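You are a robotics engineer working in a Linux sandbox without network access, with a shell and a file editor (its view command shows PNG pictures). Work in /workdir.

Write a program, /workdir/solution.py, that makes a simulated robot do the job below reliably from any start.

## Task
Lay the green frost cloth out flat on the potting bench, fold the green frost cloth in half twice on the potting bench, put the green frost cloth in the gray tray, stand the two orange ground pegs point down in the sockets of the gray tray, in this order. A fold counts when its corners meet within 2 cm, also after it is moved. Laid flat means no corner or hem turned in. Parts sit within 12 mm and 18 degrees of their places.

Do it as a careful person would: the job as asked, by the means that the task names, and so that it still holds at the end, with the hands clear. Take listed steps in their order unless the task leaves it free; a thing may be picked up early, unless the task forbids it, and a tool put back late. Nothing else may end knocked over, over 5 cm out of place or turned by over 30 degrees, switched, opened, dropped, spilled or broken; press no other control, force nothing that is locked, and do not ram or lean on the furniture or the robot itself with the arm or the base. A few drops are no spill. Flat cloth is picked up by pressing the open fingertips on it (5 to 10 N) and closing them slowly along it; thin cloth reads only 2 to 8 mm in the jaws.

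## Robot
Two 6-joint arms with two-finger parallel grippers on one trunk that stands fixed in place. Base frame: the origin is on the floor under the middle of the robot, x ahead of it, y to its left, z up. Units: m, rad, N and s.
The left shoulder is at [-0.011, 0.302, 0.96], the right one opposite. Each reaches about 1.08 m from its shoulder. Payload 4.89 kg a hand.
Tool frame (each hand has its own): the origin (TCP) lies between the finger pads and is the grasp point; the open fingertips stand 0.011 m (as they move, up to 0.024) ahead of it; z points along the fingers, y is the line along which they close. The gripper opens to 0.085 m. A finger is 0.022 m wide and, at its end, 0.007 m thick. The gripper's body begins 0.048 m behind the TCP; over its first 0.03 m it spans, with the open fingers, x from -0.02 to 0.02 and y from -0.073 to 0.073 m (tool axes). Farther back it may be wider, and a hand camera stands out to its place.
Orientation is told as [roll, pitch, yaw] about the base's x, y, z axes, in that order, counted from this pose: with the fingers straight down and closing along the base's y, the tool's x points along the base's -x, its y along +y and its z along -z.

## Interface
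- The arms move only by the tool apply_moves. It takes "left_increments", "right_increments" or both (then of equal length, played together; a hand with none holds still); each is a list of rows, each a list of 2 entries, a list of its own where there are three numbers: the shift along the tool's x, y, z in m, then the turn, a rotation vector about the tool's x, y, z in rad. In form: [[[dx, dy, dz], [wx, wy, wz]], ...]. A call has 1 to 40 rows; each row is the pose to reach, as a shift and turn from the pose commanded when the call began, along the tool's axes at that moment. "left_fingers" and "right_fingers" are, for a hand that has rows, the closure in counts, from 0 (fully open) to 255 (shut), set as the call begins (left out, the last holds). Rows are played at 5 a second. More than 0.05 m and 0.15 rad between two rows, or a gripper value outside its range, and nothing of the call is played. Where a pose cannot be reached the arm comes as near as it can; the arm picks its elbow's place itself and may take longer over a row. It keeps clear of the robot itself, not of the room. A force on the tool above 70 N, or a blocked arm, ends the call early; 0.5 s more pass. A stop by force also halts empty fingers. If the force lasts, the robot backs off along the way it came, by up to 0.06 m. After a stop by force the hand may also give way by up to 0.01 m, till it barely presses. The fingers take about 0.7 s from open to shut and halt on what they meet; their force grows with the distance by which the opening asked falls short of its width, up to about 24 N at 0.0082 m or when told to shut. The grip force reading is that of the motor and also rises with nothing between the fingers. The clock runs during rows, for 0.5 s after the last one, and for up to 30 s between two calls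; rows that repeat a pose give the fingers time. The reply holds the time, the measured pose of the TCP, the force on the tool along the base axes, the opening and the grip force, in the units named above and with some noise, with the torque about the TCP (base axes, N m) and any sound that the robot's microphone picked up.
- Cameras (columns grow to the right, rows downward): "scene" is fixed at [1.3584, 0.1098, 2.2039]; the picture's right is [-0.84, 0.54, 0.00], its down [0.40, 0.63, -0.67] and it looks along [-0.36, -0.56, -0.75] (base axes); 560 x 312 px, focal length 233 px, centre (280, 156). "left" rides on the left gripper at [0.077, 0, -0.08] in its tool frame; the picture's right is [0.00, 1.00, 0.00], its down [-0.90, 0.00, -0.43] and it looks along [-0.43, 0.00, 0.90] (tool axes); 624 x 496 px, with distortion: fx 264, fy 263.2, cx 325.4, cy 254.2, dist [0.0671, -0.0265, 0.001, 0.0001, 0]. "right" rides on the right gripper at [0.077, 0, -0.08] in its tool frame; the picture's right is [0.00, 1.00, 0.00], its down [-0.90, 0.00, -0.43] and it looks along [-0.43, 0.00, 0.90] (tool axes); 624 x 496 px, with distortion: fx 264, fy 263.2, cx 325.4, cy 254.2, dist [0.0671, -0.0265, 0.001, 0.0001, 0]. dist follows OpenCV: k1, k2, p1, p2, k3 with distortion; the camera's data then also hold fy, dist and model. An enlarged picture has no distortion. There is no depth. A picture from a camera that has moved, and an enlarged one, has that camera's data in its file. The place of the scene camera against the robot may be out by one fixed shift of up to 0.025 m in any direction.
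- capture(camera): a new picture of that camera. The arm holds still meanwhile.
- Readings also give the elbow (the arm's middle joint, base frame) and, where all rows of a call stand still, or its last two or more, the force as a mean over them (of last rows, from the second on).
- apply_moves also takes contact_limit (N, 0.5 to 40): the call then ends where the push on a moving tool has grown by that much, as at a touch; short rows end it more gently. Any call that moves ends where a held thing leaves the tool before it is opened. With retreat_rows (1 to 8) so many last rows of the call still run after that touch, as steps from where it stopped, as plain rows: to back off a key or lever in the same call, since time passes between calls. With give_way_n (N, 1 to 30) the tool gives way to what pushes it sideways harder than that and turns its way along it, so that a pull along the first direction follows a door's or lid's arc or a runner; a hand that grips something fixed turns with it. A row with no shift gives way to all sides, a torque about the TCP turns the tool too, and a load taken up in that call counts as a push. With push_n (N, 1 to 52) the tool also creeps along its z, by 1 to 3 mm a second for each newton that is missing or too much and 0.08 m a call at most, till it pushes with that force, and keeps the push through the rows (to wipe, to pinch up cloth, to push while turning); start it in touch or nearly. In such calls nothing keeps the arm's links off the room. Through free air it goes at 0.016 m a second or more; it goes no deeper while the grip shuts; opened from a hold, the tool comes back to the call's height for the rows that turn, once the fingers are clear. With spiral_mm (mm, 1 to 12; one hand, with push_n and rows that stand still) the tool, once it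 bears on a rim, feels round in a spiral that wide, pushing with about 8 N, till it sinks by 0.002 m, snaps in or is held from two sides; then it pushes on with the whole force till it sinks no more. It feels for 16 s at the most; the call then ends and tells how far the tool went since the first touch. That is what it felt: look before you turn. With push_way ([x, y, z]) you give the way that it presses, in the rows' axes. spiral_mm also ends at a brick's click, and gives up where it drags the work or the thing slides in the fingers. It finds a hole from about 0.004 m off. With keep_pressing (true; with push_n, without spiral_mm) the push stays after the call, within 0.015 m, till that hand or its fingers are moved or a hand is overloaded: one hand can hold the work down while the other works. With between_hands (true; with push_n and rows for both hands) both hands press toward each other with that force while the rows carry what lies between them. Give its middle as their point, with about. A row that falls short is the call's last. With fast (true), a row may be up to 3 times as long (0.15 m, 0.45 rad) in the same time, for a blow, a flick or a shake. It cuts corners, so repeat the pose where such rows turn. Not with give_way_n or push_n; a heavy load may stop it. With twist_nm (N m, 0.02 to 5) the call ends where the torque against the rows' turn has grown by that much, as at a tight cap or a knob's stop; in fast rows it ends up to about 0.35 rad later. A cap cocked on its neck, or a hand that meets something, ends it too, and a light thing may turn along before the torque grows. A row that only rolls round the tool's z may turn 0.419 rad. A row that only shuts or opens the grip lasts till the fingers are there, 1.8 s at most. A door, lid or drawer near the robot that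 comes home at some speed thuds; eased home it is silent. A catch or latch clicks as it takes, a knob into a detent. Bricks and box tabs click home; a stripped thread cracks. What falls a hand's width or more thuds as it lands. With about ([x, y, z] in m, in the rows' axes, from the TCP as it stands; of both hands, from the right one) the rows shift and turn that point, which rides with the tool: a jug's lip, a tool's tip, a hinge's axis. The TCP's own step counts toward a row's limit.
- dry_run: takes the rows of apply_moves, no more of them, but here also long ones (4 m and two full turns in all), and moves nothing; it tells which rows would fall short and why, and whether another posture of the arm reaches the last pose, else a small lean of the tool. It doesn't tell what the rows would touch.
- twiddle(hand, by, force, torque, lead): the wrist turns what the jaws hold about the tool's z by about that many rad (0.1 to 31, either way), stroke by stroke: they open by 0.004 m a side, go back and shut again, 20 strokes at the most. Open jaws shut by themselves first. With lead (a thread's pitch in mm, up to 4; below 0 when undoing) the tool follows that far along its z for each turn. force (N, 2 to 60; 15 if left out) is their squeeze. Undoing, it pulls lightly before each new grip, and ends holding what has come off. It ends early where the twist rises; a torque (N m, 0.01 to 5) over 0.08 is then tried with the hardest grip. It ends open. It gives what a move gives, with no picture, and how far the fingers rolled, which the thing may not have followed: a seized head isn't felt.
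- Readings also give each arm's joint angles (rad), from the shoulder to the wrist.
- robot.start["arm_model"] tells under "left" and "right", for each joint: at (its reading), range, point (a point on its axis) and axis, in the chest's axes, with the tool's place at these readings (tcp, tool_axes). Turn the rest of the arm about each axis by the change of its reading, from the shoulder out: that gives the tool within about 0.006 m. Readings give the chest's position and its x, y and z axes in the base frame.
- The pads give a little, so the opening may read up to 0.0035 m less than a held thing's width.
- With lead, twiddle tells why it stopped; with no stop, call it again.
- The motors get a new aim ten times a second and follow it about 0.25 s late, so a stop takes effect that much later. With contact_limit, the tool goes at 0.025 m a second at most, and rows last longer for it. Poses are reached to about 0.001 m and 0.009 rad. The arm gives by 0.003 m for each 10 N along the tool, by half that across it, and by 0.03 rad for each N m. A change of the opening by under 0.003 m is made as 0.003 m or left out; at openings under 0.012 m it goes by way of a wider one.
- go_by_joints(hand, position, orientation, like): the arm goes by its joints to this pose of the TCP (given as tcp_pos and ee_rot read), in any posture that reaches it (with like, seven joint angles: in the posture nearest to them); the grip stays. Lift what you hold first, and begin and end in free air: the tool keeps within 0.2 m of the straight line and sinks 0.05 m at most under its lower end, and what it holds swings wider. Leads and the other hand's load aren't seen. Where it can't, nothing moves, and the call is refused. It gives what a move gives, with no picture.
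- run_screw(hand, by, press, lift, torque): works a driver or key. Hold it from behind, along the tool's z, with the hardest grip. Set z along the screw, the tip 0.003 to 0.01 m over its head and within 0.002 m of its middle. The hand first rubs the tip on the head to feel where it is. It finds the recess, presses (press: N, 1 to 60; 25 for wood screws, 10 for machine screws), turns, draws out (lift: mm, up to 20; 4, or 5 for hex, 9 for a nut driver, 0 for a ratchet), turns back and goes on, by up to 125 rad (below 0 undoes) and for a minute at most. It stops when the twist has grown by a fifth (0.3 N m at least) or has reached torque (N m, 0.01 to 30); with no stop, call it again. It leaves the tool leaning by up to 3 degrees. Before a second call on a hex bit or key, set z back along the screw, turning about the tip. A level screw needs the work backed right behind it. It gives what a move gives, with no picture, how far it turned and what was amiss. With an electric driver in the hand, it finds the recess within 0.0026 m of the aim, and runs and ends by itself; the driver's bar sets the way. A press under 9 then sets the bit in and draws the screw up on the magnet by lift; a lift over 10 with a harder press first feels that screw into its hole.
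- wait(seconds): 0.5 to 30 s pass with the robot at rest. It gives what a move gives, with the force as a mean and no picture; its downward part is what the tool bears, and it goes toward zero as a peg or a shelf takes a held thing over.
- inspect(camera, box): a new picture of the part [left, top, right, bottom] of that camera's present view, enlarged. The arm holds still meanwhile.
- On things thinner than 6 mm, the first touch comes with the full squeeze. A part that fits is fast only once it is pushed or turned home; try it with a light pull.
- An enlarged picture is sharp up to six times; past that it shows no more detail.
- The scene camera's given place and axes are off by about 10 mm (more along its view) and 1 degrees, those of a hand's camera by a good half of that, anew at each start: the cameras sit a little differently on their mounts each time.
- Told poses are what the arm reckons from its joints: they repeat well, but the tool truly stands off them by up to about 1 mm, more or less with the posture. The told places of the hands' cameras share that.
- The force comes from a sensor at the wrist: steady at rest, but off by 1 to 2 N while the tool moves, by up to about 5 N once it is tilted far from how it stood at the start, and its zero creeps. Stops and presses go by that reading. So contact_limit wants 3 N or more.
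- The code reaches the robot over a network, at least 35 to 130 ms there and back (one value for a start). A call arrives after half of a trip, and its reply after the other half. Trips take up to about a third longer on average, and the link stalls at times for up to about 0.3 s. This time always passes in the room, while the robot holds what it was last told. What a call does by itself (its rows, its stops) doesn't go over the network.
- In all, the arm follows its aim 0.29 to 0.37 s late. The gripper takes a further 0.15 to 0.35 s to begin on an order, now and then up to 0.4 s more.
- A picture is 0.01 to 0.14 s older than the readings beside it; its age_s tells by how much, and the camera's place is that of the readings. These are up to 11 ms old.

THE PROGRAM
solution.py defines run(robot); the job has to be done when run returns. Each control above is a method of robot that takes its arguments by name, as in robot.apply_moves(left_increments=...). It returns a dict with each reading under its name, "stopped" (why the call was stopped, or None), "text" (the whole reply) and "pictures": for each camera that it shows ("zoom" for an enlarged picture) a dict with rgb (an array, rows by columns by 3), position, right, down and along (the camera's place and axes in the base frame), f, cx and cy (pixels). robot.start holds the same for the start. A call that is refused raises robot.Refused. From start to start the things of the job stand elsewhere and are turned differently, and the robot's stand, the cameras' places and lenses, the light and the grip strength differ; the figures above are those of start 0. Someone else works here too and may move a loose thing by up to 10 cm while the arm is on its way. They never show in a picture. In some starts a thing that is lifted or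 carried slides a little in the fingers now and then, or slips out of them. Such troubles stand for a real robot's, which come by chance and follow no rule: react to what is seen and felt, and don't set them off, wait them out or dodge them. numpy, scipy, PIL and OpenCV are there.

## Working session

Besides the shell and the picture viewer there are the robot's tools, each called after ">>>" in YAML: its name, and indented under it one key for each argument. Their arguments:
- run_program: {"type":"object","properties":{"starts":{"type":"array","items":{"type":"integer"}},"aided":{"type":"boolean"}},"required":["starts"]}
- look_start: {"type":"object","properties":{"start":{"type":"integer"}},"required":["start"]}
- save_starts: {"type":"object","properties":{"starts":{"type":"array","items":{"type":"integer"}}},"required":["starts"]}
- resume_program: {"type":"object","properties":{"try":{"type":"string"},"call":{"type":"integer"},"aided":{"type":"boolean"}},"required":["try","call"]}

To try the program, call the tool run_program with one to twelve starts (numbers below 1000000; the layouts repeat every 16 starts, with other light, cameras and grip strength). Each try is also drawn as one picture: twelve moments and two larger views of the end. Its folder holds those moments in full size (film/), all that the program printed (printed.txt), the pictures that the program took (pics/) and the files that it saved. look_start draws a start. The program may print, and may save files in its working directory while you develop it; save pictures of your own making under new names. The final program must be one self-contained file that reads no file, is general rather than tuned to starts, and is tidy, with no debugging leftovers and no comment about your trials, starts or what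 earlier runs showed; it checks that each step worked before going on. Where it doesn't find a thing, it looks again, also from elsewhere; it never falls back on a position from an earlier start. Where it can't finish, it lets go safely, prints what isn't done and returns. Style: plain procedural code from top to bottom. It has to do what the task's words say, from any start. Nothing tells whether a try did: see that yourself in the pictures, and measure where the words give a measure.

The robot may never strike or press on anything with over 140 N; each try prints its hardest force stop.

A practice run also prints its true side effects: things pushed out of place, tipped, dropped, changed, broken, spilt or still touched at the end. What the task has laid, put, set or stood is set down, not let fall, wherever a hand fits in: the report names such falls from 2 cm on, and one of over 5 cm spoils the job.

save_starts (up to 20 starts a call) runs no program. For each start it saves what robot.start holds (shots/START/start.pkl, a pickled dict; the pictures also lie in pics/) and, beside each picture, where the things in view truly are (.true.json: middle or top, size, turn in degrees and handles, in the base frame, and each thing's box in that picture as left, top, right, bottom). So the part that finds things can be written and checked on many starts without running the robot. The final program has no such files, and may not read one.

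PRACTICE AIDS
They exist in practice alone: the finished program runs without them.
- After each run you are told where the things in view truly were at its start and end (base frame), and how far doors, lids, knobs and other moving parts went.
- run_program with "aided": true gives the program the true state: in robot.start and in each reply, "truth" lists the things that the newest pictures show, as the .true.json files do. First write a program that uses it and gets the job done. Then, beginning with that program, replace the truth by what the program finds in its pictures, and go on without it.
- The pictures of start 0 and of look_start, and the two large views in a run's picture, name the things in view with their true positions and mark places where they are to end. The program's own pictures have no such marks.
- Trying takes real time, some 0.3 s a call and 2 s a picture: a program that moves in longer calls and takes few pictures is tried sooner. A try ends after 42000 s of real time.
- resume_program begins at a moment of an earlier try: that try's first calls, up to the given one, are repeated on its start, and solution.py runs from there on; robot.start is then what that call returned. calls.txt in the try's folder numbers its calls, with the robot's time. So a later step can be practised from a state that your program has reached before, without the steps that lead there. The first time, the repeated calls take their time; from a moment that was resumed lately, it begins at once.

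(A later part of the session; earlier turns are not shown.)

```bash
cd /workdir; cat dev/flat.py
```

```text
def corners_within(view, line):
    """The outline's corners, but for those that the view's own border makes."""
    inside = cv2.erode(view.shown.astype(np.uint8), np.ones((21, 21)), borderValue=0)
    return [c for c in (corners_of(line) if line is not None else [])
            if inside[tuple(np.clip((c.place - view.corner) / view.cell, 0, len(inside) - 1).astype(int)[::-1])]]


def blunt_corner(line, inward):
    """The outline's outermost point against a direction, taken for a corner that is turned in."""
    return SimpleNamespace(place=line[np.argmin(line @ inward)], inward=unit(inward), merit=-4.0)


def closer_look(hand, corner, yaw, tilt):
    """A corner as it shows from close above it, or None."""
    above = (*(np.array([*corner.place, 0.0]) - 0.125 * attitude(yaw, tilt)[:, 2]), yaw, tilt, 0.0)
    move(**{hand: [lift(hand, 0.12), above]}, step=SWIFT, fingers=0, settle=1)
    view = zoom(hand, corner.place, 0.07, cell=0.0005)
    line = outline_of(view, green_of(view))
    shown('close', view, line)
    if line is None or np.linalg.norm(line - corner.place, axis=1).min() > 0.03:
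        return None
    alike = [c for c in corners_within(view, line)
             if np.linalg.norm(c.place - corner.place) < 0.035 and c.inward @ corner.inward > 0.7]
    blunt = blunt_corner(line[np.linalg.norm(line - corner.place, axis=1) < 0.035], corner.inward)
    return max(alike + [blunt], key=lambda c: c.merit)


def pick_corner(hand, corner, yaw_near=None, depth=0.016):
    """Look at a corner from close by and pinch it. A thin grip may hold the mere tip, so it is taken anew once."""
    raised = False
    for _ in range(4):
        hold = hold_at(hand, corner.place, corner.inward, depth, yaw_near)
        corner = hold and closer_look(hand, corner, hold.yaw, hold.tilt)
        hold = corner and hold_at(hand, corner.place, corner.inward, depth, yaw_near)
        if not hold:
            note('   no stance', hand, corner and corner.place)
            return False
        opening = pinch(hand, hold)
        if opening > (0.00135 if raised else 0.00175):
            return True
        raised = opening > 0.0008
        depth = 0.015 if raised else min(depth + 0.005, 0.026)
        grip([hand], counts(0.04))
    return False


def slide(hand, start, shift, closing=RIGHTWARD, level=0.0):
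    """Press the shut fingertips on something that lies about so high and draw it along; False if out of reach.

    Near its base an arm would jam on an outward stroke, so there the fingers trail.
    """
    if not holds(other(hand)):
        park(other(hand))
    stance = pinch_attitude(hand, [start + shift, start], closing, level=level)
    if not stance:
        return False
    outward = start - S.shoulder[hand][:2]
    trail = np.interp(np.linalg.norm(outward), (0.48, 0.66), (0.7, 0.0)) * (unit(outward) @ unit(shift) > 0.3)
    angles = leaning(*stance, 0.0, trail * unit(outward))
    way = [lift(hand, 0.14)] + [standing(start, level + z, 0.0, *angles) for z in (0.08, 0.015)]
    move(**{hand: way}, fingers=255, settle=1)
    zero, parts = load_on(hand), 1 + int(np.linalg.norm(shift) / 0.02) * (radius(hand) < 0.5); D.f = []
    touch(hand, standing(start, -0.004, 0.0, *angles))
    for part in range(parts):
        press(hand, zero, load_on(hand) - zero if part else 0.0)
        if not move(**{hand: [(*(S.aim[hand][:2] + shift / parts),)]}, step=0.01, limit=25):
            break
    note('   slide', start.round(3), shift.round(3), np.round(angles, 1), S.now[hand + '_force'], *D.f)
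    move(**{hand: [lift(hand, 0.12)]})
    return True


def draw(start, shift):
    """Slide the cloth with the right hand, or with the left one where the right arm is cramped; True if done."""
    room = np.linalg.norm(start - S.shoulder["right"][:2])
    return room < 0.52 and slide("left", start, shift) or room > 0.42 and slide("right", start, shift)


def turn_out(corner):
    """Stroke outward with one slanting fingertip just above the cloth, which lays a turned-in or raised corner down."""
    x, y = corner.place
    if x < EDGE + 0.012 or y > -0.165 or x > 0.155 and y > -0.24:
        return
    hand = min(HANDS, key=lambda h: abs(np.linalg.norm(corner.place - S.shoulder[h][:2]) - 0.65))
    park(other(hand))
    stance = pinch_attitude(hand, [corner.place + run * corner.inward for run in (0.035, -0.035)], corner.inward)
    if not stance:
        return
    roll = -0.45 * np.sign(along(stance[0] + np.pi / 2) @ corner.inward)

    def stroke(run, height):
        return standing(corner.place + run * corner.inward, height, 0.03, *stance, roll)

    if not all(within_reach(hand, stroke(run, 0.0)) for run in (0.04, -0.035)):
        return
    move(**{hand: [lift(hand, 0.1), stroke(0.04, 0.07), stroke(0.04, 0.012)]}, fingers=counts(0.03))
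    touch(hand, stroke(0.04, -0.004))
    level = S.aim[hand][2] - stroke(0.04, 0.0)[2] + 0.002
    move(**{hand: [stroke(0.04, level), stroke(-0.033, level), stroke(-0.035, 0.03), stroke(-0.02, 0.08)]}, step=0.012)
    note('   turn out', corner.place.round(3), hand, round(level, 4))


def let_go(*hands, opening=0.06):
    grip(hands, counts(opening), rows=3)
    move(**{h: [(None, None, S.aim[h][2] + 0.1)] for h in hands})


# ------------------------------------------------- the cloth in both hands

def together(pose_of, way):
    """Both hands' ways through some stations, the right wrist giving way outward where the arms would meet."""
    def giving(pose, give):
        tips = np.array(pose[:3]) + TIP * attitude(*pose[3:])[:, 2]
        return tips_at(tips[:2], tips[2], *leaning(*pose[3:], give * unit(tips[:2] - S.shoulder["right"][:2])))

    stations = [max(({"left": pose_of("left", *station), "right": giving(pose_of("right", *station), give)}
                     for give in (0.0, 0.2, 0.4, 0.6, 0.8)), key=lambda poses: min(clearance(poses), 0.18)) for station in way]
    return {h: [poses[h] for poses in stations] for h in HANDS}


def by_hem(left, across, span, way):
    """Ways for the hands that hold a hem from its left end on, through (distance ahead, height, the cloth's slope)."""
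    ahead = np.array([-across[1], across[0]])

    def pose_of(hand, run, height, slope):
        side, square, flat = -1 if hand == "left" else 1, round(np.cos(S.turn[hand])), np.cos(slope) ** 2
        spot = left + run * ahead + (span / 2 + side * (span / 2 - 0.01 * flat)) * across
        yaw = heading(across) + S.turn[hand] + side * abs(square) * np.arctan(np.cos(slope))
        tilt = -side * square * np.arcsin(np.sin(slope) / np.sqrt(2))
        roll = -0.35 * np.cos(yaw) if hand == "left" and not square else 0.0
        swing = side * across * APART[hand] * flat * (span < 0.2)
        if hand == "left" and S.slant:
            swing = -S.slant * flat * unit(across + np.sign(np.cos(slope)) * ahead)
        return tips_at(spot, height, *leaning(yaw, tilt, roll, swing))

    return together(pose_of, way)


def carry(span, way, side=SIDE, **options):
    """Lead the held hem, square to the bench and with its left end on a line, through (x, height, the cloth's slope)."""
    return move(**by_hem(np.array([0.0, side - 0.02 * (span < 0.378)]), RIGHTWARD, span, way), **options)


def both_hold():
    return all(holds(h) for h in HANDS)


def hang(slope, longest):
    """Lift the cloth in both hands, turn it square to the bench and draw it taut; tells the hands' distance or None."""
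    left, right = (tips_of(h)[:2] for h in HANDS)
    span, top = np.linalg.norm(right - left) - 0.03, [(-0.17, LONG + 0.02, PLUMB)]
    height = max(0.07, min(tips_of(h)[2] for h in HANDS))
    move(**by_hem(left, unit(right - left), span, [(0.0, height, (3 * slope + PLUMB) / 4)]), step=0.04)
    if both_hold() and carry(span, top):
        carry(longest, top, step=0.003 if slope else 0.0012, limit=3)
        span = np.linalg.norm(tips_of("left") - tips_of("right")) - 0.003
        note('span %.3f' % span, [(S.now[h + '_opening'], near(h), round(np.degrees(S.aim[h][3]))) for h in HANDS], S.now['right_force']); scene('hang', 0.25, 0.42)
        return span if both_hold() else None
    return None


def lay_away(span):
    """Lay the cloth that hangs by a long hem on the bench, away from the robot, touching down at a shallow angle."""
    start, end, low = EDGE + 0.01, min(0.05, farthest("left", SIDE - 0.02, 0.01, 0.5)), 0.09
    runs = np.linspace(0, end - start, 9)
    falls = np.interp(runs, (0, 0.05, 0.12, 0.205, 0.305), (0.008, 0.026, 0.053, 0.118, 0.224))
    heights = np.maximum(low, SHORT - falls)
    bends = np.minimum(2.4 * runs, np.interp(heights, (0.07, 0.15, 0.26), (1.0, 0.6, 0.33)))
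    if carry(span, [(start, SHORT + 0.02, PLUMB)], settle=4):
        carry(span, [*zip(start + runs, heights, PLUMB + bends), (end, low, 2.95)], step=0.025, settle=1)


# ------------------------------------------------------------- laying flat

def usable(corner):
    """Whether a corner lies on the free part of the bench, where the right hand can pinch it."""
    x, y = corner.place
    return EDGE + 0.012 < x < 0.22 and -0.76 < y < -0.165 and hold_at("right", corner.place, corner.inward, 0.04)


def comb(span):
    """Let the cloth down before the bench and draw it over the edge, which strokes its lower hem straight."""
    end = min(FAR - 0.02, farthest("left", SIDE, 0.03, 0.65))
    carry(span, [(EDGE - 0.045, SHORT + 0.03, PLUMB)], settle=4)
    carry(span, [(EDGE - 0.045, min(0.3, end - EDGE - 0.05), PLUMB), (end - 0.08, 0.08, 2.5), (end, 0.022, 2.95)],
          step=0.025, settle=1)


def trailing_tips():
    """The corners of the cloth that trails from the left hand, first those that may end a long hem from there."""
    line, held = overview(), tips_of("left")[:2]
    tips = [c for c in corners_of(line) if c.inward[0] < -0.3 and c.merit > -4]
    farthest_out = blunt_corner(line, [-1.0, 0.0])
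    tips += [farthest_out] * all(np.linalg.norm(c.place - farthest_out.place) > 0.03 for c in tips)
    tips = [c for c in tips if c.place[0] > EDGE + 0.07 and usable(c)]
    note('tips', [(c.place.round(3), round(np.linalg.norm(c.place - held), 3), round(c.merit, 1)) for c in tips])
    return sorted(tips, key=lambda c: 14 * abs(np.linalg.norm(c.place - held) - 0.4) - np.clip(c.merit, -3.0, -0.7))[:2]


def next_corner(span):
    """Lay the cloth down toward the robot and move the right hand on to one of the corners that trail."""
    start = min(farthest("left", SIDE - 0.02, 0.29, 1.6), farthest("right", SIDE, 0.0, 0.2) + 0.045, 0.01)
    carry(span, [(start, 0.315, PLUMB)], settle=4)
    carry(span, [(start - 0.045, 0.255, 1.45), (start - 0.15, 0.2, 1.15), (-0.235, 0.05, 0.6)], step=0.025)
    if not both_hold():
        return False
    let_go("right")
    move(left=[(-0.27, -0.185)])
    S.turn = {"left": max(S.turn["left"] - np.pi, -1.25), "right": 0.0}
    tips = trailing_tips() if holds("left") else []
    for tip in tips:
        if pick_corner("right", tip, -1.0):
            if S.now["right_opening"] < 0.0025 or tip is tips[-1]:
                return True
            let_go("right")
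    return False


def long_side(span):
    """Draw the cloth that hangs by a short hem over the edge, and move the right hand on to the left trailing corner."""
    side = SIDE - 0.06
    end = min(0.06, farthest("left", side - 0.02, 0.3, 1.0))
    height = np.interp(end, (-0.06, 0.06), (0.36, 0.26))
    carry(span, [(EDGE - 0.045, LONG + 0.03, PLUMB)], side, settle=4)
    carry(span, [(EDGE - 0.045, 0.27, PLUMB), (end - 0.06, 0.2, 2.2), (end, height, 2.0), (end, height - 0.07, 1.8)],
          side, step=0.025)
    if not both_hold():
        return False
    let_go("right")
    move(left=[(None, side + 0.05, height - 0.08)])
    line = overview()
    alike = sorted((c for c in corners_of(line) if c.inward @ [1.0, -1.0] > 1.1), key=lambda c: c.place[0])
    corner = next(filter(usable, [end_of(line, [1.0, -1.0])] + alike), None)
    note('side', corner and corner.place.round(3), corner and round(corner.merit, 1))
    if not (holds("left") and corner and pick_corner("right", corner, -2.0)):
        return False
    move(right=[(None, None, 0.06), (-0.19, -0.48, height - 0.08, -1.5, 0.0, 0.0)])
    S.turn = {"left": min(S.turn["left"] + np.pi, 1.9), "right": 0.0}
    return True


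def spread(slope, longest):
    """With two corners in the hands, go on to a long hem; True if the cloth was laid out by one."""
    span, fresh, least = hang(slope, longest), slope != PLUMB, 0.378
    for count in range(3):
        if span and (span > LONG or count == 0 and not fresh):
            span, fresh = next_corner(span) and hang(np.pi, 0.58), False
        elif span and 0.28 < span < least:
            span, fresh, least = long_side(span) and hang(1.0, 0.58), False, 0.355
    if not span or not least < span < LONG:
        return False
    if fresh and span > 0.39:
        comb(span)
    else:
        lay_away(span)
    scene('away', 0.05, 0.36)
    if not both_hold():
        return False
    let_go(*HANDS, opening=0.07)
    return True


def watch_edge():
    """The outline and corners of what lies on the bench by its front edge, as the left hand sees them."""
    view = zoom("left", (-0.16, -0.28), 0.16)
    line = outline_of(view, green_of(view) * (view.x > EDGE + 0.003))
    shown('tail', view)
    return line, [] if line is None else corners_within(view, line) + [blunt_corner(line, DRAG)]


def take_tail():
    """Draw the cloth that hangs from the right hand over the bench's edge, and take its last corner in the left."""
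    crossing, aside = np.array([EDGE, -0.235]), along(-0.9)
    for height in (0.38, 0.27):
        park("left")
        move(right=[(*lift("right", 0.32), None, 0, 0), (-0.2, -0.3, 0.62, 0.9), (*(crossing - 0.05 * DRAG),)], settle=4)
        move(right=[(None, None, height), (*(crossing + (height - 0.04) * DRAG), 0.24)], step=0.03)
        if not holds("right"):
            return False
        move(left=[eye_pose("left", (-0.25, -0.1, 0.3), 0.0, 0.0)], step=SWIFT, fingers=0, settle=1)
        for _ in range(6):
            line = watch_edge()[0]
            if line is None or line[:, 0].min() > EDGE + 0.025:
                break
            pull = 0.022 if line[:, 0].min() > EDGE + 0.006 else 0.045
            move(right=[(*(S.aim["right"][:3] + pull * np.array([*DRAG, 0.3])),)], step=0.02, settle=1)
        reach, height = min(np.linalg.norm(S.aim["right"][:2] - crossing), 0.46), S.aim["right"][2] - 0.05
        for more in (0.0, 0.06):
            move(right=[(*(crossing + (reach + more) * aside), height, 0.65)])
            tail = min(watch_edge()[1], key=lambda c: c.place @ DRAG - 0.012 * max(c.merit, -3), default=None)
            note('tail', tail and (tail.place.round(3), round(tail.merit, 1)), near('right'))
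            if not holds("right"):
                return False
            if tail and tail.place[0] > EDGE + 0.012 and -0.41 < tail.place[1] < -0.165:
                if pick_corner("left", tail, 0.8):
                    return True
                break
    move(right=[(None, None, 0.06)])
    let_go("right")
    return False


def make_room(corner):
    """Lean the right hand about its fingertips if its arm would bar the left one from a corner."""
    if clearance({"left": (*corner.place, 0.12, 0.8, 0.3, 0.0)}) < 0.21:
        move(right=[tips_at(tips_of("right")[:2], 0.02, S.aim["right"][3], -0.55)])


def take_hem(hem):
    """Take the near hem's left and right corner in the two hands, or else nothing."""
    left, right = hem
    way = heading(right.place - left.place)
    if not pick_corner("right", right, way + np.pi / 4):
        return False
    make_room(left)
    if not pick_corner("left", left, 0.8):
        let_go("right")
        return False
    S.turn = {"left": np.pi * round((S.aim["left"][3] - way + np.pi / 4) / np.pi), "right": 0.0}
    return True


def box_of(line):
    """The outline's near left, far left, far right and near right corners."""
    return np.array([line[np.argmax(line @ way)] for way in ([-1, 1], [1, 1], [1, -1], [-1, -1])])


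def area_of(line):
    return cross(line, np.roll(line, -1, 0)).sum() / 2


def four_corners(line):
    """Where the outline's four sides would meet, in the order of its box, and how far the cloth keeps from there."""
    corners = []
    for outward in ([-1, 1], [1, 1], [1, -1], [-1, -1]):
        onward = np.roll(line, -np.argmax(line @ outward), 0)
        (p, a), (q, b) = ((side[35:65].mean(0), unit((side[65:95] - side[35:65]).mean(0))) for side in (onward, onward[::-1]))
        tip = p + a * cross(q - p, b) / cross(a, b) if abs(a @ b) < 0.3 else onward[0] + 0.03 * unit(outward)
        gaps = np.linalg.norm(line - tip, axis=1)
        corners.append(SimpleNamespace(tip=tip, gap=gaps.min(), place=line[gaps.argmin()], inward=-unit(outward)))
    return corners


def draw_on(line, far):
    """Draw the cloth on from the edge by its far hem, as near as may be to the corner that lags."""
    lags = FAR - far[:, 0]
    side = lags.argmax()
    for share in (0.18, 0.4, 0.6, 0.82):
        spot = line[np.argmin(np.linalg.norm(line - far[side] - share * (far[1 - side] - far[side]), axis=1))] - [0.03, 0.0]
        run = min(np.interp(share, (0.18, 0.82), (lags.max(), lags.min())), np.ptp(lags) + 0.05, 0.09)
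        aside = np.clip(SIDE + 0.005 - LONG / 2 - far[:, 1].mean(), -0.02, 0.02) + (-0.1 if side else 0.1) * run
        if run <= 0 or draw(spot, np.array([run, aside])):
            return


def tidy_up(line, done):
    """If the cloth lies open by a long hem, turn out a corner, draw it on from the edge or stretch a side; True if so."""
    box, corners, share = box_of(line), four_corners(line), area_of(line) / SHORT / LONG
    far, lags = box[1:3], FAR - box[1:3, 0]
    if not (LONG - 0.06 < far[0, 1] - far[1, 1] < LONG + 0.02 and area_of(line) > -0.85 * area_of(box)):
        return False
    overhangs = line[:, 0].min() < EDGE + 0.014
    ears = [c for c in corners if c.gap > 0.011 and not times_in(done["ears"], c.place) and usable(c)]
    lack, end, start = max((length - np.linalg.norm(corners[a].tip - corners[b].tip), a, b)
                           for a, b, length in ((3, 0, LONG), (2, 1, LONG), (1, 0, SHORT), (2, 3, SHORT)))
    if ears and (overhangs or share > 0.92) and len(done["ears"]) < 5:
        done["ears"].append(ears[0].place)
        turn_out(ears[0])
    elif overhangs and lags.max() > 0.004 and len(done["pulls"]) < 8:
        done["pulls"].append(far)
        draw_on(line, far)
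    elif not overhangs and lags.min() > -0.04 and share > 0.88 and 0.012 < lack < 0.07 and len(done["stretches"]) < 2:
        done["stretches"].append(corners[end].place)
        draw(corners[end].place + 0.04 * corners[end].inward, lack * unit(corners[end].tip - corners[start].tip))
    else:
        return False
    return True


def end_of(line, inward):
    """The outline's outermost corner against a direction, be it a sound one or not."""
    blunt = blunt_corner(line, inward)
    alike = [c for c in corners_of(line) if np.linalg.norm(c.place - blunt.place) < 0.025 and c.inward @ blunt.inward > 0.8]
    return max([blunt] + alike, key=lambda c: c.merit)


def near_hem(line):
    """The two ends of the outline's near side; None if they make no hem."""
    ends = [end_of(line, [1.0, -1.0]), end_of(line, [1.0, 1.0])]
    hem = ends[1].place - ends[0].place
    return ends if 0.27 < -hem[1] < LONG + 0.02 and abs(hem[0]) < 0.15 else None


def draw_off_board(line, corner):
    """If the near left corner lies on the board, draw it to the right by the hem beside it; True if so."""
    spot = line[np.argmin(np.linalg.norm(line - [corner.place[0], -0.225], axis=1))] + [0.028, 0.0]
    return corner.place[1] > -0.168 and spot[0] > EDGE and draw(spot, (corner.place[1] + 0.2) * RIGHTWARD)


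def dent_of(line):
    """How far the outline strays from four straight sides."""
    box = np.array([c.tip for c in four_corners(line)])
    return np.abs([cross(line - a, unit(b - a)) for a, b in zip(box, np.roll(box, 1, 0))]).min(0).max()


def lies_flat(line):
    """Whether the whole cloth shows on the bench, with four sharp corners, straight hems and a long one in front."""
    box = box_of(line)
    return (area_of(line) > 0.965 * SHORT * LONG and max(c.gap for c in four_corners(line)) <= 0.011 and dent_of(line) < 0.016
            and np.linalg.norm(box[0] - box[3]) > LONG - 0.03 and box[0, 1] > -0.3 and line[:, 0].min() > S.brink + 0.005)


def lies_folded(line):
    """Whether the outline is a clean rectangle of about half the cloth or less."""
    return (area_of(line) < 0.58 * SHORT * LONG and len(line) > 600 and dent_of(line) < 0.02
            and max(c.gap for c in four_corners(line)) < 0.025)


def take_any(line, tried):
    """Take the likeliest corner in the right hand, or else any part of the cloth's edge; of folds, the top layer."""
    corner = max(filter(usable, corners_of(line)), key=lambda c: c.merit - 3 * times_in(tried, c.place), default=None)
    sound = corner and times_in(tried, corner.place) < 2
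    if not sound:
        sides = np.roll(line, -8, 0) - np.roll(line, 8, 0)
        edge = [SimpleNamespace(place=p, inward=along(heading(side) + np.pi / 2)) for p, side in zip(line[::20], sides[::20])]
        edge.sort(key=lambda e: times_in(tried, e.place) - np.linalg.norm(e.place - line.mean(0)))
        corner = next(filter(usable, edge), None)
    if corner is None:
        out_of_tray()
        return
    tried.append(corner.place)
    if sound and not lies_folded(line):
        pick_corner("right", corner)
        return
    hold = hold_at("right", corner.place + 0.02 * corner.inward * bool(sound), corner.inward, 0.035)
    if hold:
        pinch("right", hold, roll=0.0)


def times_in(tried, place):
    return sum(np.linalg.norm(place - earlier) < 0.015 for earlier in tried)


def put_down(hand):
    """Lay what a hand holds on the free part of the bench, as far right as the other arm lets it."""
    park(other(hand))
    for y in (-0.33, -0.28, -0.24, -0.2, -0.15, -0.1):
        way = [(None, max(S.aim[hand][1], y), max(S.aim[hand][2], 0.3)), (-0.17, y, 0.56, 0.0, 0.0, 0.0)]
        if clearance({hand: way[1]}) > 0.2 and move(**{hand: way}, settle=2):
            break
    y = min(y, -0.24)
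    move(**{hand: [(None, y, 0.25), (min(0.0, farthest(hand, y, 0.0, 0.5)), y, 0.05)]}, step=0.035)
    let_go(hand)


def free_left():
    """Put down what the left hand holds, unless the right holds it too, and get that hand out of the way."""
    S.slant = 0.0
    if both_hold():
        let_go("left")
    elif holds("left"):
        put_down("left")
    park("left")


def lay_flat():
    """Open the cloth till it lies flat with a long hem toward the robot; tells its outline."""
    tried, done, laid, passes = [], defaultdict(list), False, 0
    while S.now["time"] < PATIENCE:
        free_left()
        if not holds("right"):
            line = overview()
            note('area %.2f' % (area_of(line) / SHORT / LONG), *(['gaps', [round(c.gap * 1000) for c in four_corners(line)], 'dent %.0f' % (dent_of(line) * 1000), 'T', D.truth and D.truth['lies_open']] if area_of(line) > 0.8 * SHORT * LONG else []))
            if lies_flat(line):
                return line
            if tidy_up(line, done):
                continue
            share = area_of(line) / SHORT / LONG
            hem = near_hem(line) if (share > 0.3 if laid else share > 0.55 and not lies_folded(line)) else None
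            passes += 1
            if hem and passes < 6 and draw_off_board(line, hem[0]):
                continue
            done = defaultdict(list)
            if hem and passes < 6 and all(map(usable, hem)):
                laid = not take_hem(hem) or spread(0.0, LONG + 0.02)
                continue
            take_any(line, tried)
        laid, passes = False, 0
        if holds("right") and take_tail():
            S.turn = {h: np.pi / 2 for h in HANDS}
            laid = spread(PLUMB, 0.6)
    raise Unfinished("the cloth does not lie flat")
```

```bash
cd /workdir; cat dev/fold.py
```

```text
# ----------------------------------------------------------------- folding

INSET = 0.015                           # how far inside their tips the strip's corners are held
OVERHANG = 0.023                        # how far loose corners are laid over the bench's edge
# The hands' ways for the second fold: (run, fall) while the strip is laid down, then (run, height, the cloth's slope).
LETTING_OVER = ((-0.04, 0.0), (0.0, 0.0), (0.05, 0.0035), (0.09, 0.015), (0.15, 0.056), (0.2, 0.11), (0.255, 0.175))
TURNING_BACK = ((0.245, 0.16, 1.45), (0.19, 0.15, 1.1), (0.1, 0.15, 0.8))


def lead(left, across, span, way, **options):
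    """Lead the held hem along a way that is counted from a place for its left end."""
    return move(**by_hem(left, across, span, way), **options)


def held_hem():
    """The left fingertips' place, and the direction and length of the line from there to the right ones."""
    left, right = (tips_of(h)[:2] for h in HANDS)
    return left, unit(right - left), np.linalg.norm(right - left)


def lower_end(spot):
    """Where the left side of the strip that lies about a spot runs, and how far its end juts over the bench's edge.

    Each is taken from the hand that looks down on it more steeply.
    """
    sides, ends = [(np.inf, spot[1])], [(np.inf, OVERHANG)]
    for hand in HANDS:
        lens = lens_now(hand)
        column, row = project(lens, S.fix[hand], np.array([*spot, 0.0]))
        if 30 < column < 594 and 30 < row < (460 if abs(column - lens["cx"]) > 110 else FINGERS_ROW - 15):
            view = zoom(hand, spot + 0.03 * RIGHTWARD, 0.085, cell=0.0006, lowest=496)
            line = outline_of(view, green_of(view) * (view.x < spot[0] + 0.016))
            eye = camera(lens, S.fix[hand])[0]
            shown('low', view)
            if line is None:
                ends.append((1.0, -0.02))
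            elif line[:, 0].max() > spot[0]:
                side, slants = line[line[:, 0] > spot[0] - 0.012, 1].max(), np.abs(eye[:2] - spot) / eye[2]
                sides.append((slants[1], side))
                ends.append((slants[0], S.brink - line[np.abs(line[:, 1] - side + 0.045) < 0.012, 0].min(initial=spot[0])))
                note('   by', hand, eye.round(3), side.round(4), ends[-1][1].round(4))
    return min(sides)[1], min(ends)[1]


def scooping(spot, height, opening, way, slant):
    """The pose of a hand, slanting along a way, that has the end of its lower finger over a spot, at a height."""
    angles = leaning(heading(way) + np.pi / 2, 0.0, 0.0, -slant * way)
    axes = attitude(*angles)
    finger = ahead_at(opening) * axes[:, 2] - opening / 2 * np.sign(axes[2, 1]) * axes[:, 1]
    return (*(np.array([*spot, height]) - finger), *angles)


def scooping_line():
    """How far left by the bench's edge the left arm can still take a corner from below."""
    for y in np.arange(SIDE - 0.01, -0.3, -0.005):
        if within_reach("left", scooping(np.array([S.brink - 0.036, y + 0.01]), 0.0, 0.07, along(-np.pi / 4), 0.65)):
            break
    return y


def scoop(hand, corner, inset):
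    """Take a left corner that overhangs the bench's edge by its faces, with one finger from below; tells the opening.

    Where the arm has room, that finger sweeps along under the hem first, which raises a drooping tip.
    The fingers close in steps and the hand follows each, so that the lower finger stays where it is.
    """
    above = (*corner.place, 0.125, 0.0, 0.0, 0.0)
    move(**{hand: [lift(hand, 0.12), above]}, step=SWIFT, fingers=0, settle=1)
    view = zoom(hand, corner.place, 0.07, cell=0.0005); shown('close', view)
    line = outline_of(view, green_of(view) * (view.x < S.brink + 0.012))
    if line is None:
        return 0.0
    y = line[:, 1].max() - inset
    S.beyond = S.brink - 0.008 - line[line[:, 1] > y - 0.01, 0].min()
    if S.beyond < 0.002:
        note('   no overhang', S.beyond); pairs('   before')
        return 0.0

    def under(skew, back, aside, height, opening=0.07):
        way = along(skew - np.pi / 4)
        return scooping(np.array([S.brink - 0.003 + 0.011 * way[1], y - aside]) - back * way, height, opening, way, slant)

    for sweep, skew, slant in product((1.0, 0.0), (0.0, 0.2, -0.2, -0.4), (SLANT, 0.8, 0.7, 0.6)):
        first, aside = (0.5, 0.025) if sweep else (skew, 0.0)
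        legs = [[under(first, 0.035, aside, 0.05), under(first, 0.035, aside, -0.002)],
                [under(first, 0.025, aside, -0.028), under(first, 0.0, aside, -0.036)],
                [under(first, 0.0, aside, -0.01), under(first, 0.0, 0.4 * aside, -0.01)],
                [under(skew, 0.0, 0.0, -0.008), under(skew, 0.0, 0.0, 0.004)]]
        if all(within_reach(hand, pose) for leg in legs for pose in leg) and can_go(hand, *np.concatenate(legs)):
            break
    S.inset = inset - 0.012 * skew
    note('   scoop', hand, np.round([S.brink - 0.011, y], 3), 'beyond %.3f' % S.beyond, slant, skew, sweep); pairs('   before')
    move(**{hand: legs[0]}, fingers=counts(0.07))
    for leg in legs[1:]:
        move(**{hand: leg}, step=0.012, limit=5)
    for opening in (0.057, 0.043, 0.029, 0.015):
        grip([hand], counts(opening), rows=1)
        move(**{hand: [under(skew, 0.0, 0.0, 0.004, opening)]})
    grip([hand], 255)
    move(**{hand: [under(skew, 0.0, 0.0, 0.019, 0.0)]}, settle=1)
    peek(hand); note('   scooped', S.now[hand + '_opening'], inhand(hand))
    return S.now[hand + "_opening"]


def release(hand, opening):
    """Open a hand a little and draw it back along its fingers, which leaves a corner where it is."""
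    move(**{hand: [(None, None, S.aim[hand][2] + 0.01)]}, fingers=counts(opening), settle=3)
    move(**{hand: [(*(S.aim[hand][:3] - 0.08 * tool(hand)[1][:, 2]),)]}, step=0.018)


def take_stack(hand, corner, inset, *ranges):
    """Scoop up corners that lie on each other. All are in the jaws, none turned in, if these read within a try's range."""
    for least, most in ranges:
        opening = scoop(hand, corner, inset)
        if least <= opening <= most:
            return True
        release(hand, 0.045)
        if opening < 0.0008:
            break
    return False


def tent_at(hand, spot, ahead):
    """How a hand may pinch up a ridge across a direction, with its fingertips' lowest edge on a spot; None if it cannot."""
    yaw_near = heading(ahead) + (np.pi / 2 if hand == "left" else -np.pi / 2)
    hold = hold_at(hand, spot, ahead, 0.0, yaw_near)
    hold = hold and hold_at(hand, spot + np.clip(0.04 * hold.tilt, -0.009, 0.009) * along(hold.yaw), ahead, 0.0, yaw_near)
    return hold if hold and abs(along(hold.yaw) @ ahead) < 0.31 else None


def middle_of(hand, line):
    """The middle of the short hem on a hand's side, measured from its far corner, and the ways inward and ahead there."""
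    way = 1 if hand == "left" else -1
    far = four_corners(line)[1 if hand == "left" else 2].tip
    hem = np.roll(line, -np.linalg.norm(line - far, axis=1).argmin(), 0)[::way][:260]
    middle = hem[np.abs(np.linalg.norm(hem - far, axis=1) - SHORT / 2).argmin()]
    ahead = unit(far - middle)
    return middle, way * np.array([ahead[1], -ahead[0]]), ahead


def take_middle(hand, middle, inward, ahead):
    """Pinch up a hem's middle, farther inward with each try."""
    for inset in (0.012, 0.017, 0.022):
        hold = tent_at(hand, middle + inset * inward, ahead)
        if hold and pinch(hand, hold, 0.0) > 0.0012:
            return True
        grip([hand], counts(0.04))
    return False


def take_middles():
    """Pinch up the middles of the two short hems, drawing the left one nearer first if that arm falls short."""
    park("left")
    line = overview()
    if not take_middle("right", *middle_of("right", line)):
        return False
    for _ in range(7):
        middle, inward, ahead = middle_of("left", line)
        nearer = next((run for run in np.arange(0, 0.3, 0.01)
                       if tent_at("left", middle + 0.012 * inward - [run, 0.0], ahead)), 0.3)
        if nearer == 0:
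            return take_middle("left", middle, inward, ahead)
        for y in middle[1] - np.array([0.1, 0.06]):
            start = np.array([max(line[np.abs(line[:, 1] - y) < 0.01, 0].min(initial=0.0) + 0.025, S.brink + 0.065), y])
            if slide("left", start, np.array([max(-nearer - 0.018, S.brink + 0.015 - start[0]), 0.0])):
                break
        above = farthest("left", -0.16, 0.24, 0.38), -0.16, 0.24 + TIP, np.pi / 2, 0.0, 0.0
        move(left=[lift("left", 0.12), above], step=SWIFT, fingers=0, settle=1)
        view = zoom("left", (-0.05, -0.3), 0.25)
        line = outline_of(view, green_of(view)); shown('hem', view); truth('hem')
        if line is None or len(line) < 600:
            break
    return False


def by_ridge(left, across, way, stances):
    """Ways for the hands that hold a ridge from its left end on, through (distance ahead, height, the wrists' lean)."""
    ahead = np.array([-across[1], across[0]])

    def pose_of(hand, run, height, lean):
        offset, turn, tilt = stances[hand]
        swing = lean * ahead * (0.4 if hand == "left" else 1.0)
        return tips_at(left + run * ahead + offset * across, height, *leaning(heading(across) + turn, tilt, 0.0, swing))

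    return together(pose_of, way)


def first_fold(line):
    """Lift the flat cloth along its middle, so that its halves hang together, and draw it on again over the edge."""
    for corner in four_corners(line)[1:]:
        turn_out(corner)
    if not take_middles():
        let_go(*HANDS)
        return False
    left, across, span = held_hem()
    span = max(span, LONG - 0.03)
    stances = {h: (span * (h == "right"), np.pi * round((S.aim[h][3] - heading(across)) / np.pi), S.aim[h][4]) for h in HANDS}
    move(**by_ridge(left, across, [(0.0, 0.08, 0.0), (0.0, 0.2, 0.0)], stances), step=0.03)
    left = np.array([S.brink - OVERHANG, min(scooping_line(), SIDE - 0.02) - 0.012])
    move(**by_ridge(left, RIGHTWARD, [(-0.007, 0.2, 0.0)], stances), step=0.035, settle=4); scene('hang', 0.1, 0.33)
    move(**by_ridge(left, RIGHTWARD, [(-0.007, 0.13, 0.0)], stances), step=0.03)
    move(**by_ridge(left, along(0.05 - np.pi / 2), [(0.04, 0.11, 0.2), (0.11, 0.06, 0.5), (0.166, 0.02, 0.7)], stances),
         step=0.02, settle=1)
    held = both_hold()
    release("right", 0.03)
    release("left", 0.03)
    free_left()
    return held


def folded_to(length):
    """The corners of the cloth if it lies half its breadth by so long, else None."""
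    line = overview()
    corners = four_corners(line); boxed('FOLD', line)
    return corners if abs(area_of(line) / (length * SHORT / 2) - 1) < 0.09 and dent_of(line) < 0.025 else None


def pick_fold(corner):
    """Pinch the strip's closed corner across the fold, which takes both layers equally far from the hem."""
    for depth, roll in ((0.012, 0.04), (0.016, 0.025), (0.018, 0.06)):
        hold = hold_at("right", corner.place, corner.inward, 0.018, -0.8)
        corner = hold and closer_look("right", corner, hold.yaw, hold.tilt)
        if not corner:
            return False
        lengthwise, crosswise = (along(heading(corner.inward) + turn) for turn in (np.pi / 4, -np.pi / 4))
        hold = hold_at("right", corner.place + 0.014 * lengthwise, crosswise, depth, -1.5)
        if hold and pinch("right", hold, roll) > 0.0017:
            return True
        grip(["right"], counts(0.04))
    return False


def take_end(loose, closed):
    """Hang the strip by the two corners of its left end; tells the hands' distance, or None."""
    park("right")
    if not take_stack("left", loose, INSET, (0.0022, 0.01), (0.0022, 0.01)) or not pick_fold(closed):
        return None
    S.turn, S.slant = {h: 0.0 for h in HANDS}, SLANT
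    left, _, span = held_hem()
    span -= 0.002
    lead(left + [0.03, 0.0], along(-0.6), span, [(0.0, 0.15, 2.2)], step=0.04)
    lead(np.array([-0.2, SIDE - 0.05]), RIGHTWARD, span, [(0.0, LONG + 0.03, PLUMB)])
    scene('hang', 0.25, 0.42); note('span %.3f' % span, [(S.now[h + '_opening'], inhand(h)) for h in HANDS])
    return span if both_hold() else None


def second_fold():
    """Let the strip's lower end just over the bench's edge, lay more than half of it down and roll the rest back."""
    corners = folded_to(LONG)
    span = corners and take_end(*corners[:2])
    if not span:
        return False
    left, drop = np.array([S.brink, min(scooping_line(), SIDE - 0.06)]), LONG - S.inset - 0.018
    plumb = left[1] + 0.013
    for again in range(5):
        lead(left, RIGHTWARD, span, [(0.12, 0.3, 1.3)] * bool(again) + [(-0.04, LONG + 0.02, PLUMB)], settle=5)
        lead(left, RIGHTWARD, span, [(run, drop - fall, PLUMB) for run, fall in LETTING_OVER], step=0.02)
        lead(left, RIGHTWARD, span, TURNING_BACK, step=0.025, settle=1)
        if not both_hold():
            return False
        side, juts = lower_end(np.array([S.brink + 0.018, plumb]))
        pairs('look %.3f juts %.3f' % (plumb - side, juts))
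        if juts > 0.008:
            break
        drop -= np.interp(juts, (-0.02, 0.0), (0.012, 0.0035))
    skew = np.clip((plumb - side) / LONG, -0.12, 0.12)
    left, across = np.array([S.brink - OVERHANG, side - S.beyond + 0.004]), along(2 * skew - np.pi / 2)
    lead(left, across, span + 0.008, [(0.06, 0.09, 0.4), (S.inset + 0.02, 0.03, 0.2), (S.inset + 0.001, 0.014, 0.2)],
         step=0.02, settle=1)
    scene2('rel', [*(left + 0.09 * RIGHTWARD), 0.0], 0.2); note('   in', inhand('left'), '|', inhand('right'))
    held = both_hold()
    release("right", 0.045)
    release("left", 0.025)
    free_left()
    return held


def into_tray():
    """Take the packet by its four corners, hang it over the tray and lay it in."""
    corners = folded_to(LONG / 2); spread_of('F2')
    if not corners:
        return False
    corner, _, opposite, _ = corners
    size, corner.inward = np.hypot(SHORT, LONG) / 2, unit(opposite.tip - corner.tip)
    park("right")
    tray = S.tray = find_tray()
    way = along(tray.yaw - np.arctan2(SHORT, LONG))
    far = tray.middle + size / 2 * way - [0.008, 0.006]
    hand = min(HANDS, key=lambda h: cdist([corner.place, far], [S.shoulder[h][:2]]).max())
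    park(other(hand))
    if not take_stack(hand, corner, 0.02, (0.0038, 0.0046), (0.004, 0.0046)):
        return False
    yaw, drop = heading(corner.inward) + np.pi / 2, size - 0.022
    rising = [tips_at(corner.place + run * corner.inward, height, yaw, 0.0)
              for run, height in ((0.06, 0.09), (0.14, 0.2), (0.13, 0.37))]
    move(**{hand: rising + [tips_at(far + 0.025 * way, 0.37, heading(way) + np.pi / 2, 0.0)]}, step=0.035, settle=4)
    scene2('hung', [*far, 0.2], 0.25); spread_of('hung'); note('   in', S.now[hand + '_opening'], inhand(hand))
    slope = ((-0.025, drop + 0.01, 0.0), (0.02, drop - 0.01, 0.0), (0.08, drop - 0.045, 0.1), (0.17, drop - 0.13, 0.3),
             (drop - 0.045, 0.08, 0.45), (drop - 0.018, 0.04, 0.45))
    move(**{hand: [tips_at(far - run * way, height, *leaning(heading(way) + np.pi / 2, 0.0, 0.0, -slant * way))
                   for run, height, slant in slope]}, step=0.02, settle=1)
    release(hand, 0.03)
    return True


def seen_in_tray():
    """The outline of the cloth in or on the tray; None if it does not show there."""
    hand = min(HANDS, key=lambda h: np.linalg.norm(S.shoulder[h][:2]))
    park(other(hand))
    look_over(hand, (S.tray.middle[0] - 0.03, S.tray.middle[1], 0.4), -0.15, 0.15)
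    view = zoom(hand, S.tray.middle, 0.17, 0.025, 0.0006)
    line = outline_of(view, green_of(view))
    shown('tray', view); spread_of('tray'); line is not None and len(line) > 100 and boxed('TRAY', line)
    return line if line is not None and len(line) > 100 else None


def lies_in_tray():
    """Whether the cloth lies within the tray's walls as a neat quarter of itself."""
    line = seen_in_tray()
    if line is None:
        return False
    inside = np.abs((line - S.tray.middle) @ np.array([along(S.tray.yaw), along(S.tray.yaw + np.pi / 2)]).T) < (0.15, 0.13)
    return (inside.all() and abs(area_of(line) / (SHORT * LONG / 4) - 1) < 0.07
            and max(c.gap for c in four_corners(line)) < 0.014 and dent_of(line) < 0.014)


def out_of_tray():
    """Pinch the cloth that lies in the tray, by its near left corner if that works, and lift it clear."""
    line = seen_in_tray()
    if line is None:
        raise Unfinished("the cloth lies out of reach")
    corner = box_of(line)[0]
    inward = unit(line.mean(0) - corner)
    for depth in (0.04, 0.07, 0.1):
        spot = S.tray.middle + np.clip(corner + depth * inward - S.tray.middle, (-0.09, -0.07), (0.09, 0.07))
        for hand in HANDS[::-1]:
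            park(other(hand))
            hold = hold_at(hand, spot, inward, 0.0, level=0.02)
            if hold and abs(hold.tilt) < 0.25 and pinch(hand, hold, 0.0, 0.05) > 0.0014:
                move(**{hand: [(None, None, 0.2), (-0.12, -0.05, 0.56, None, 0.0, 0.0)]})
                return
```

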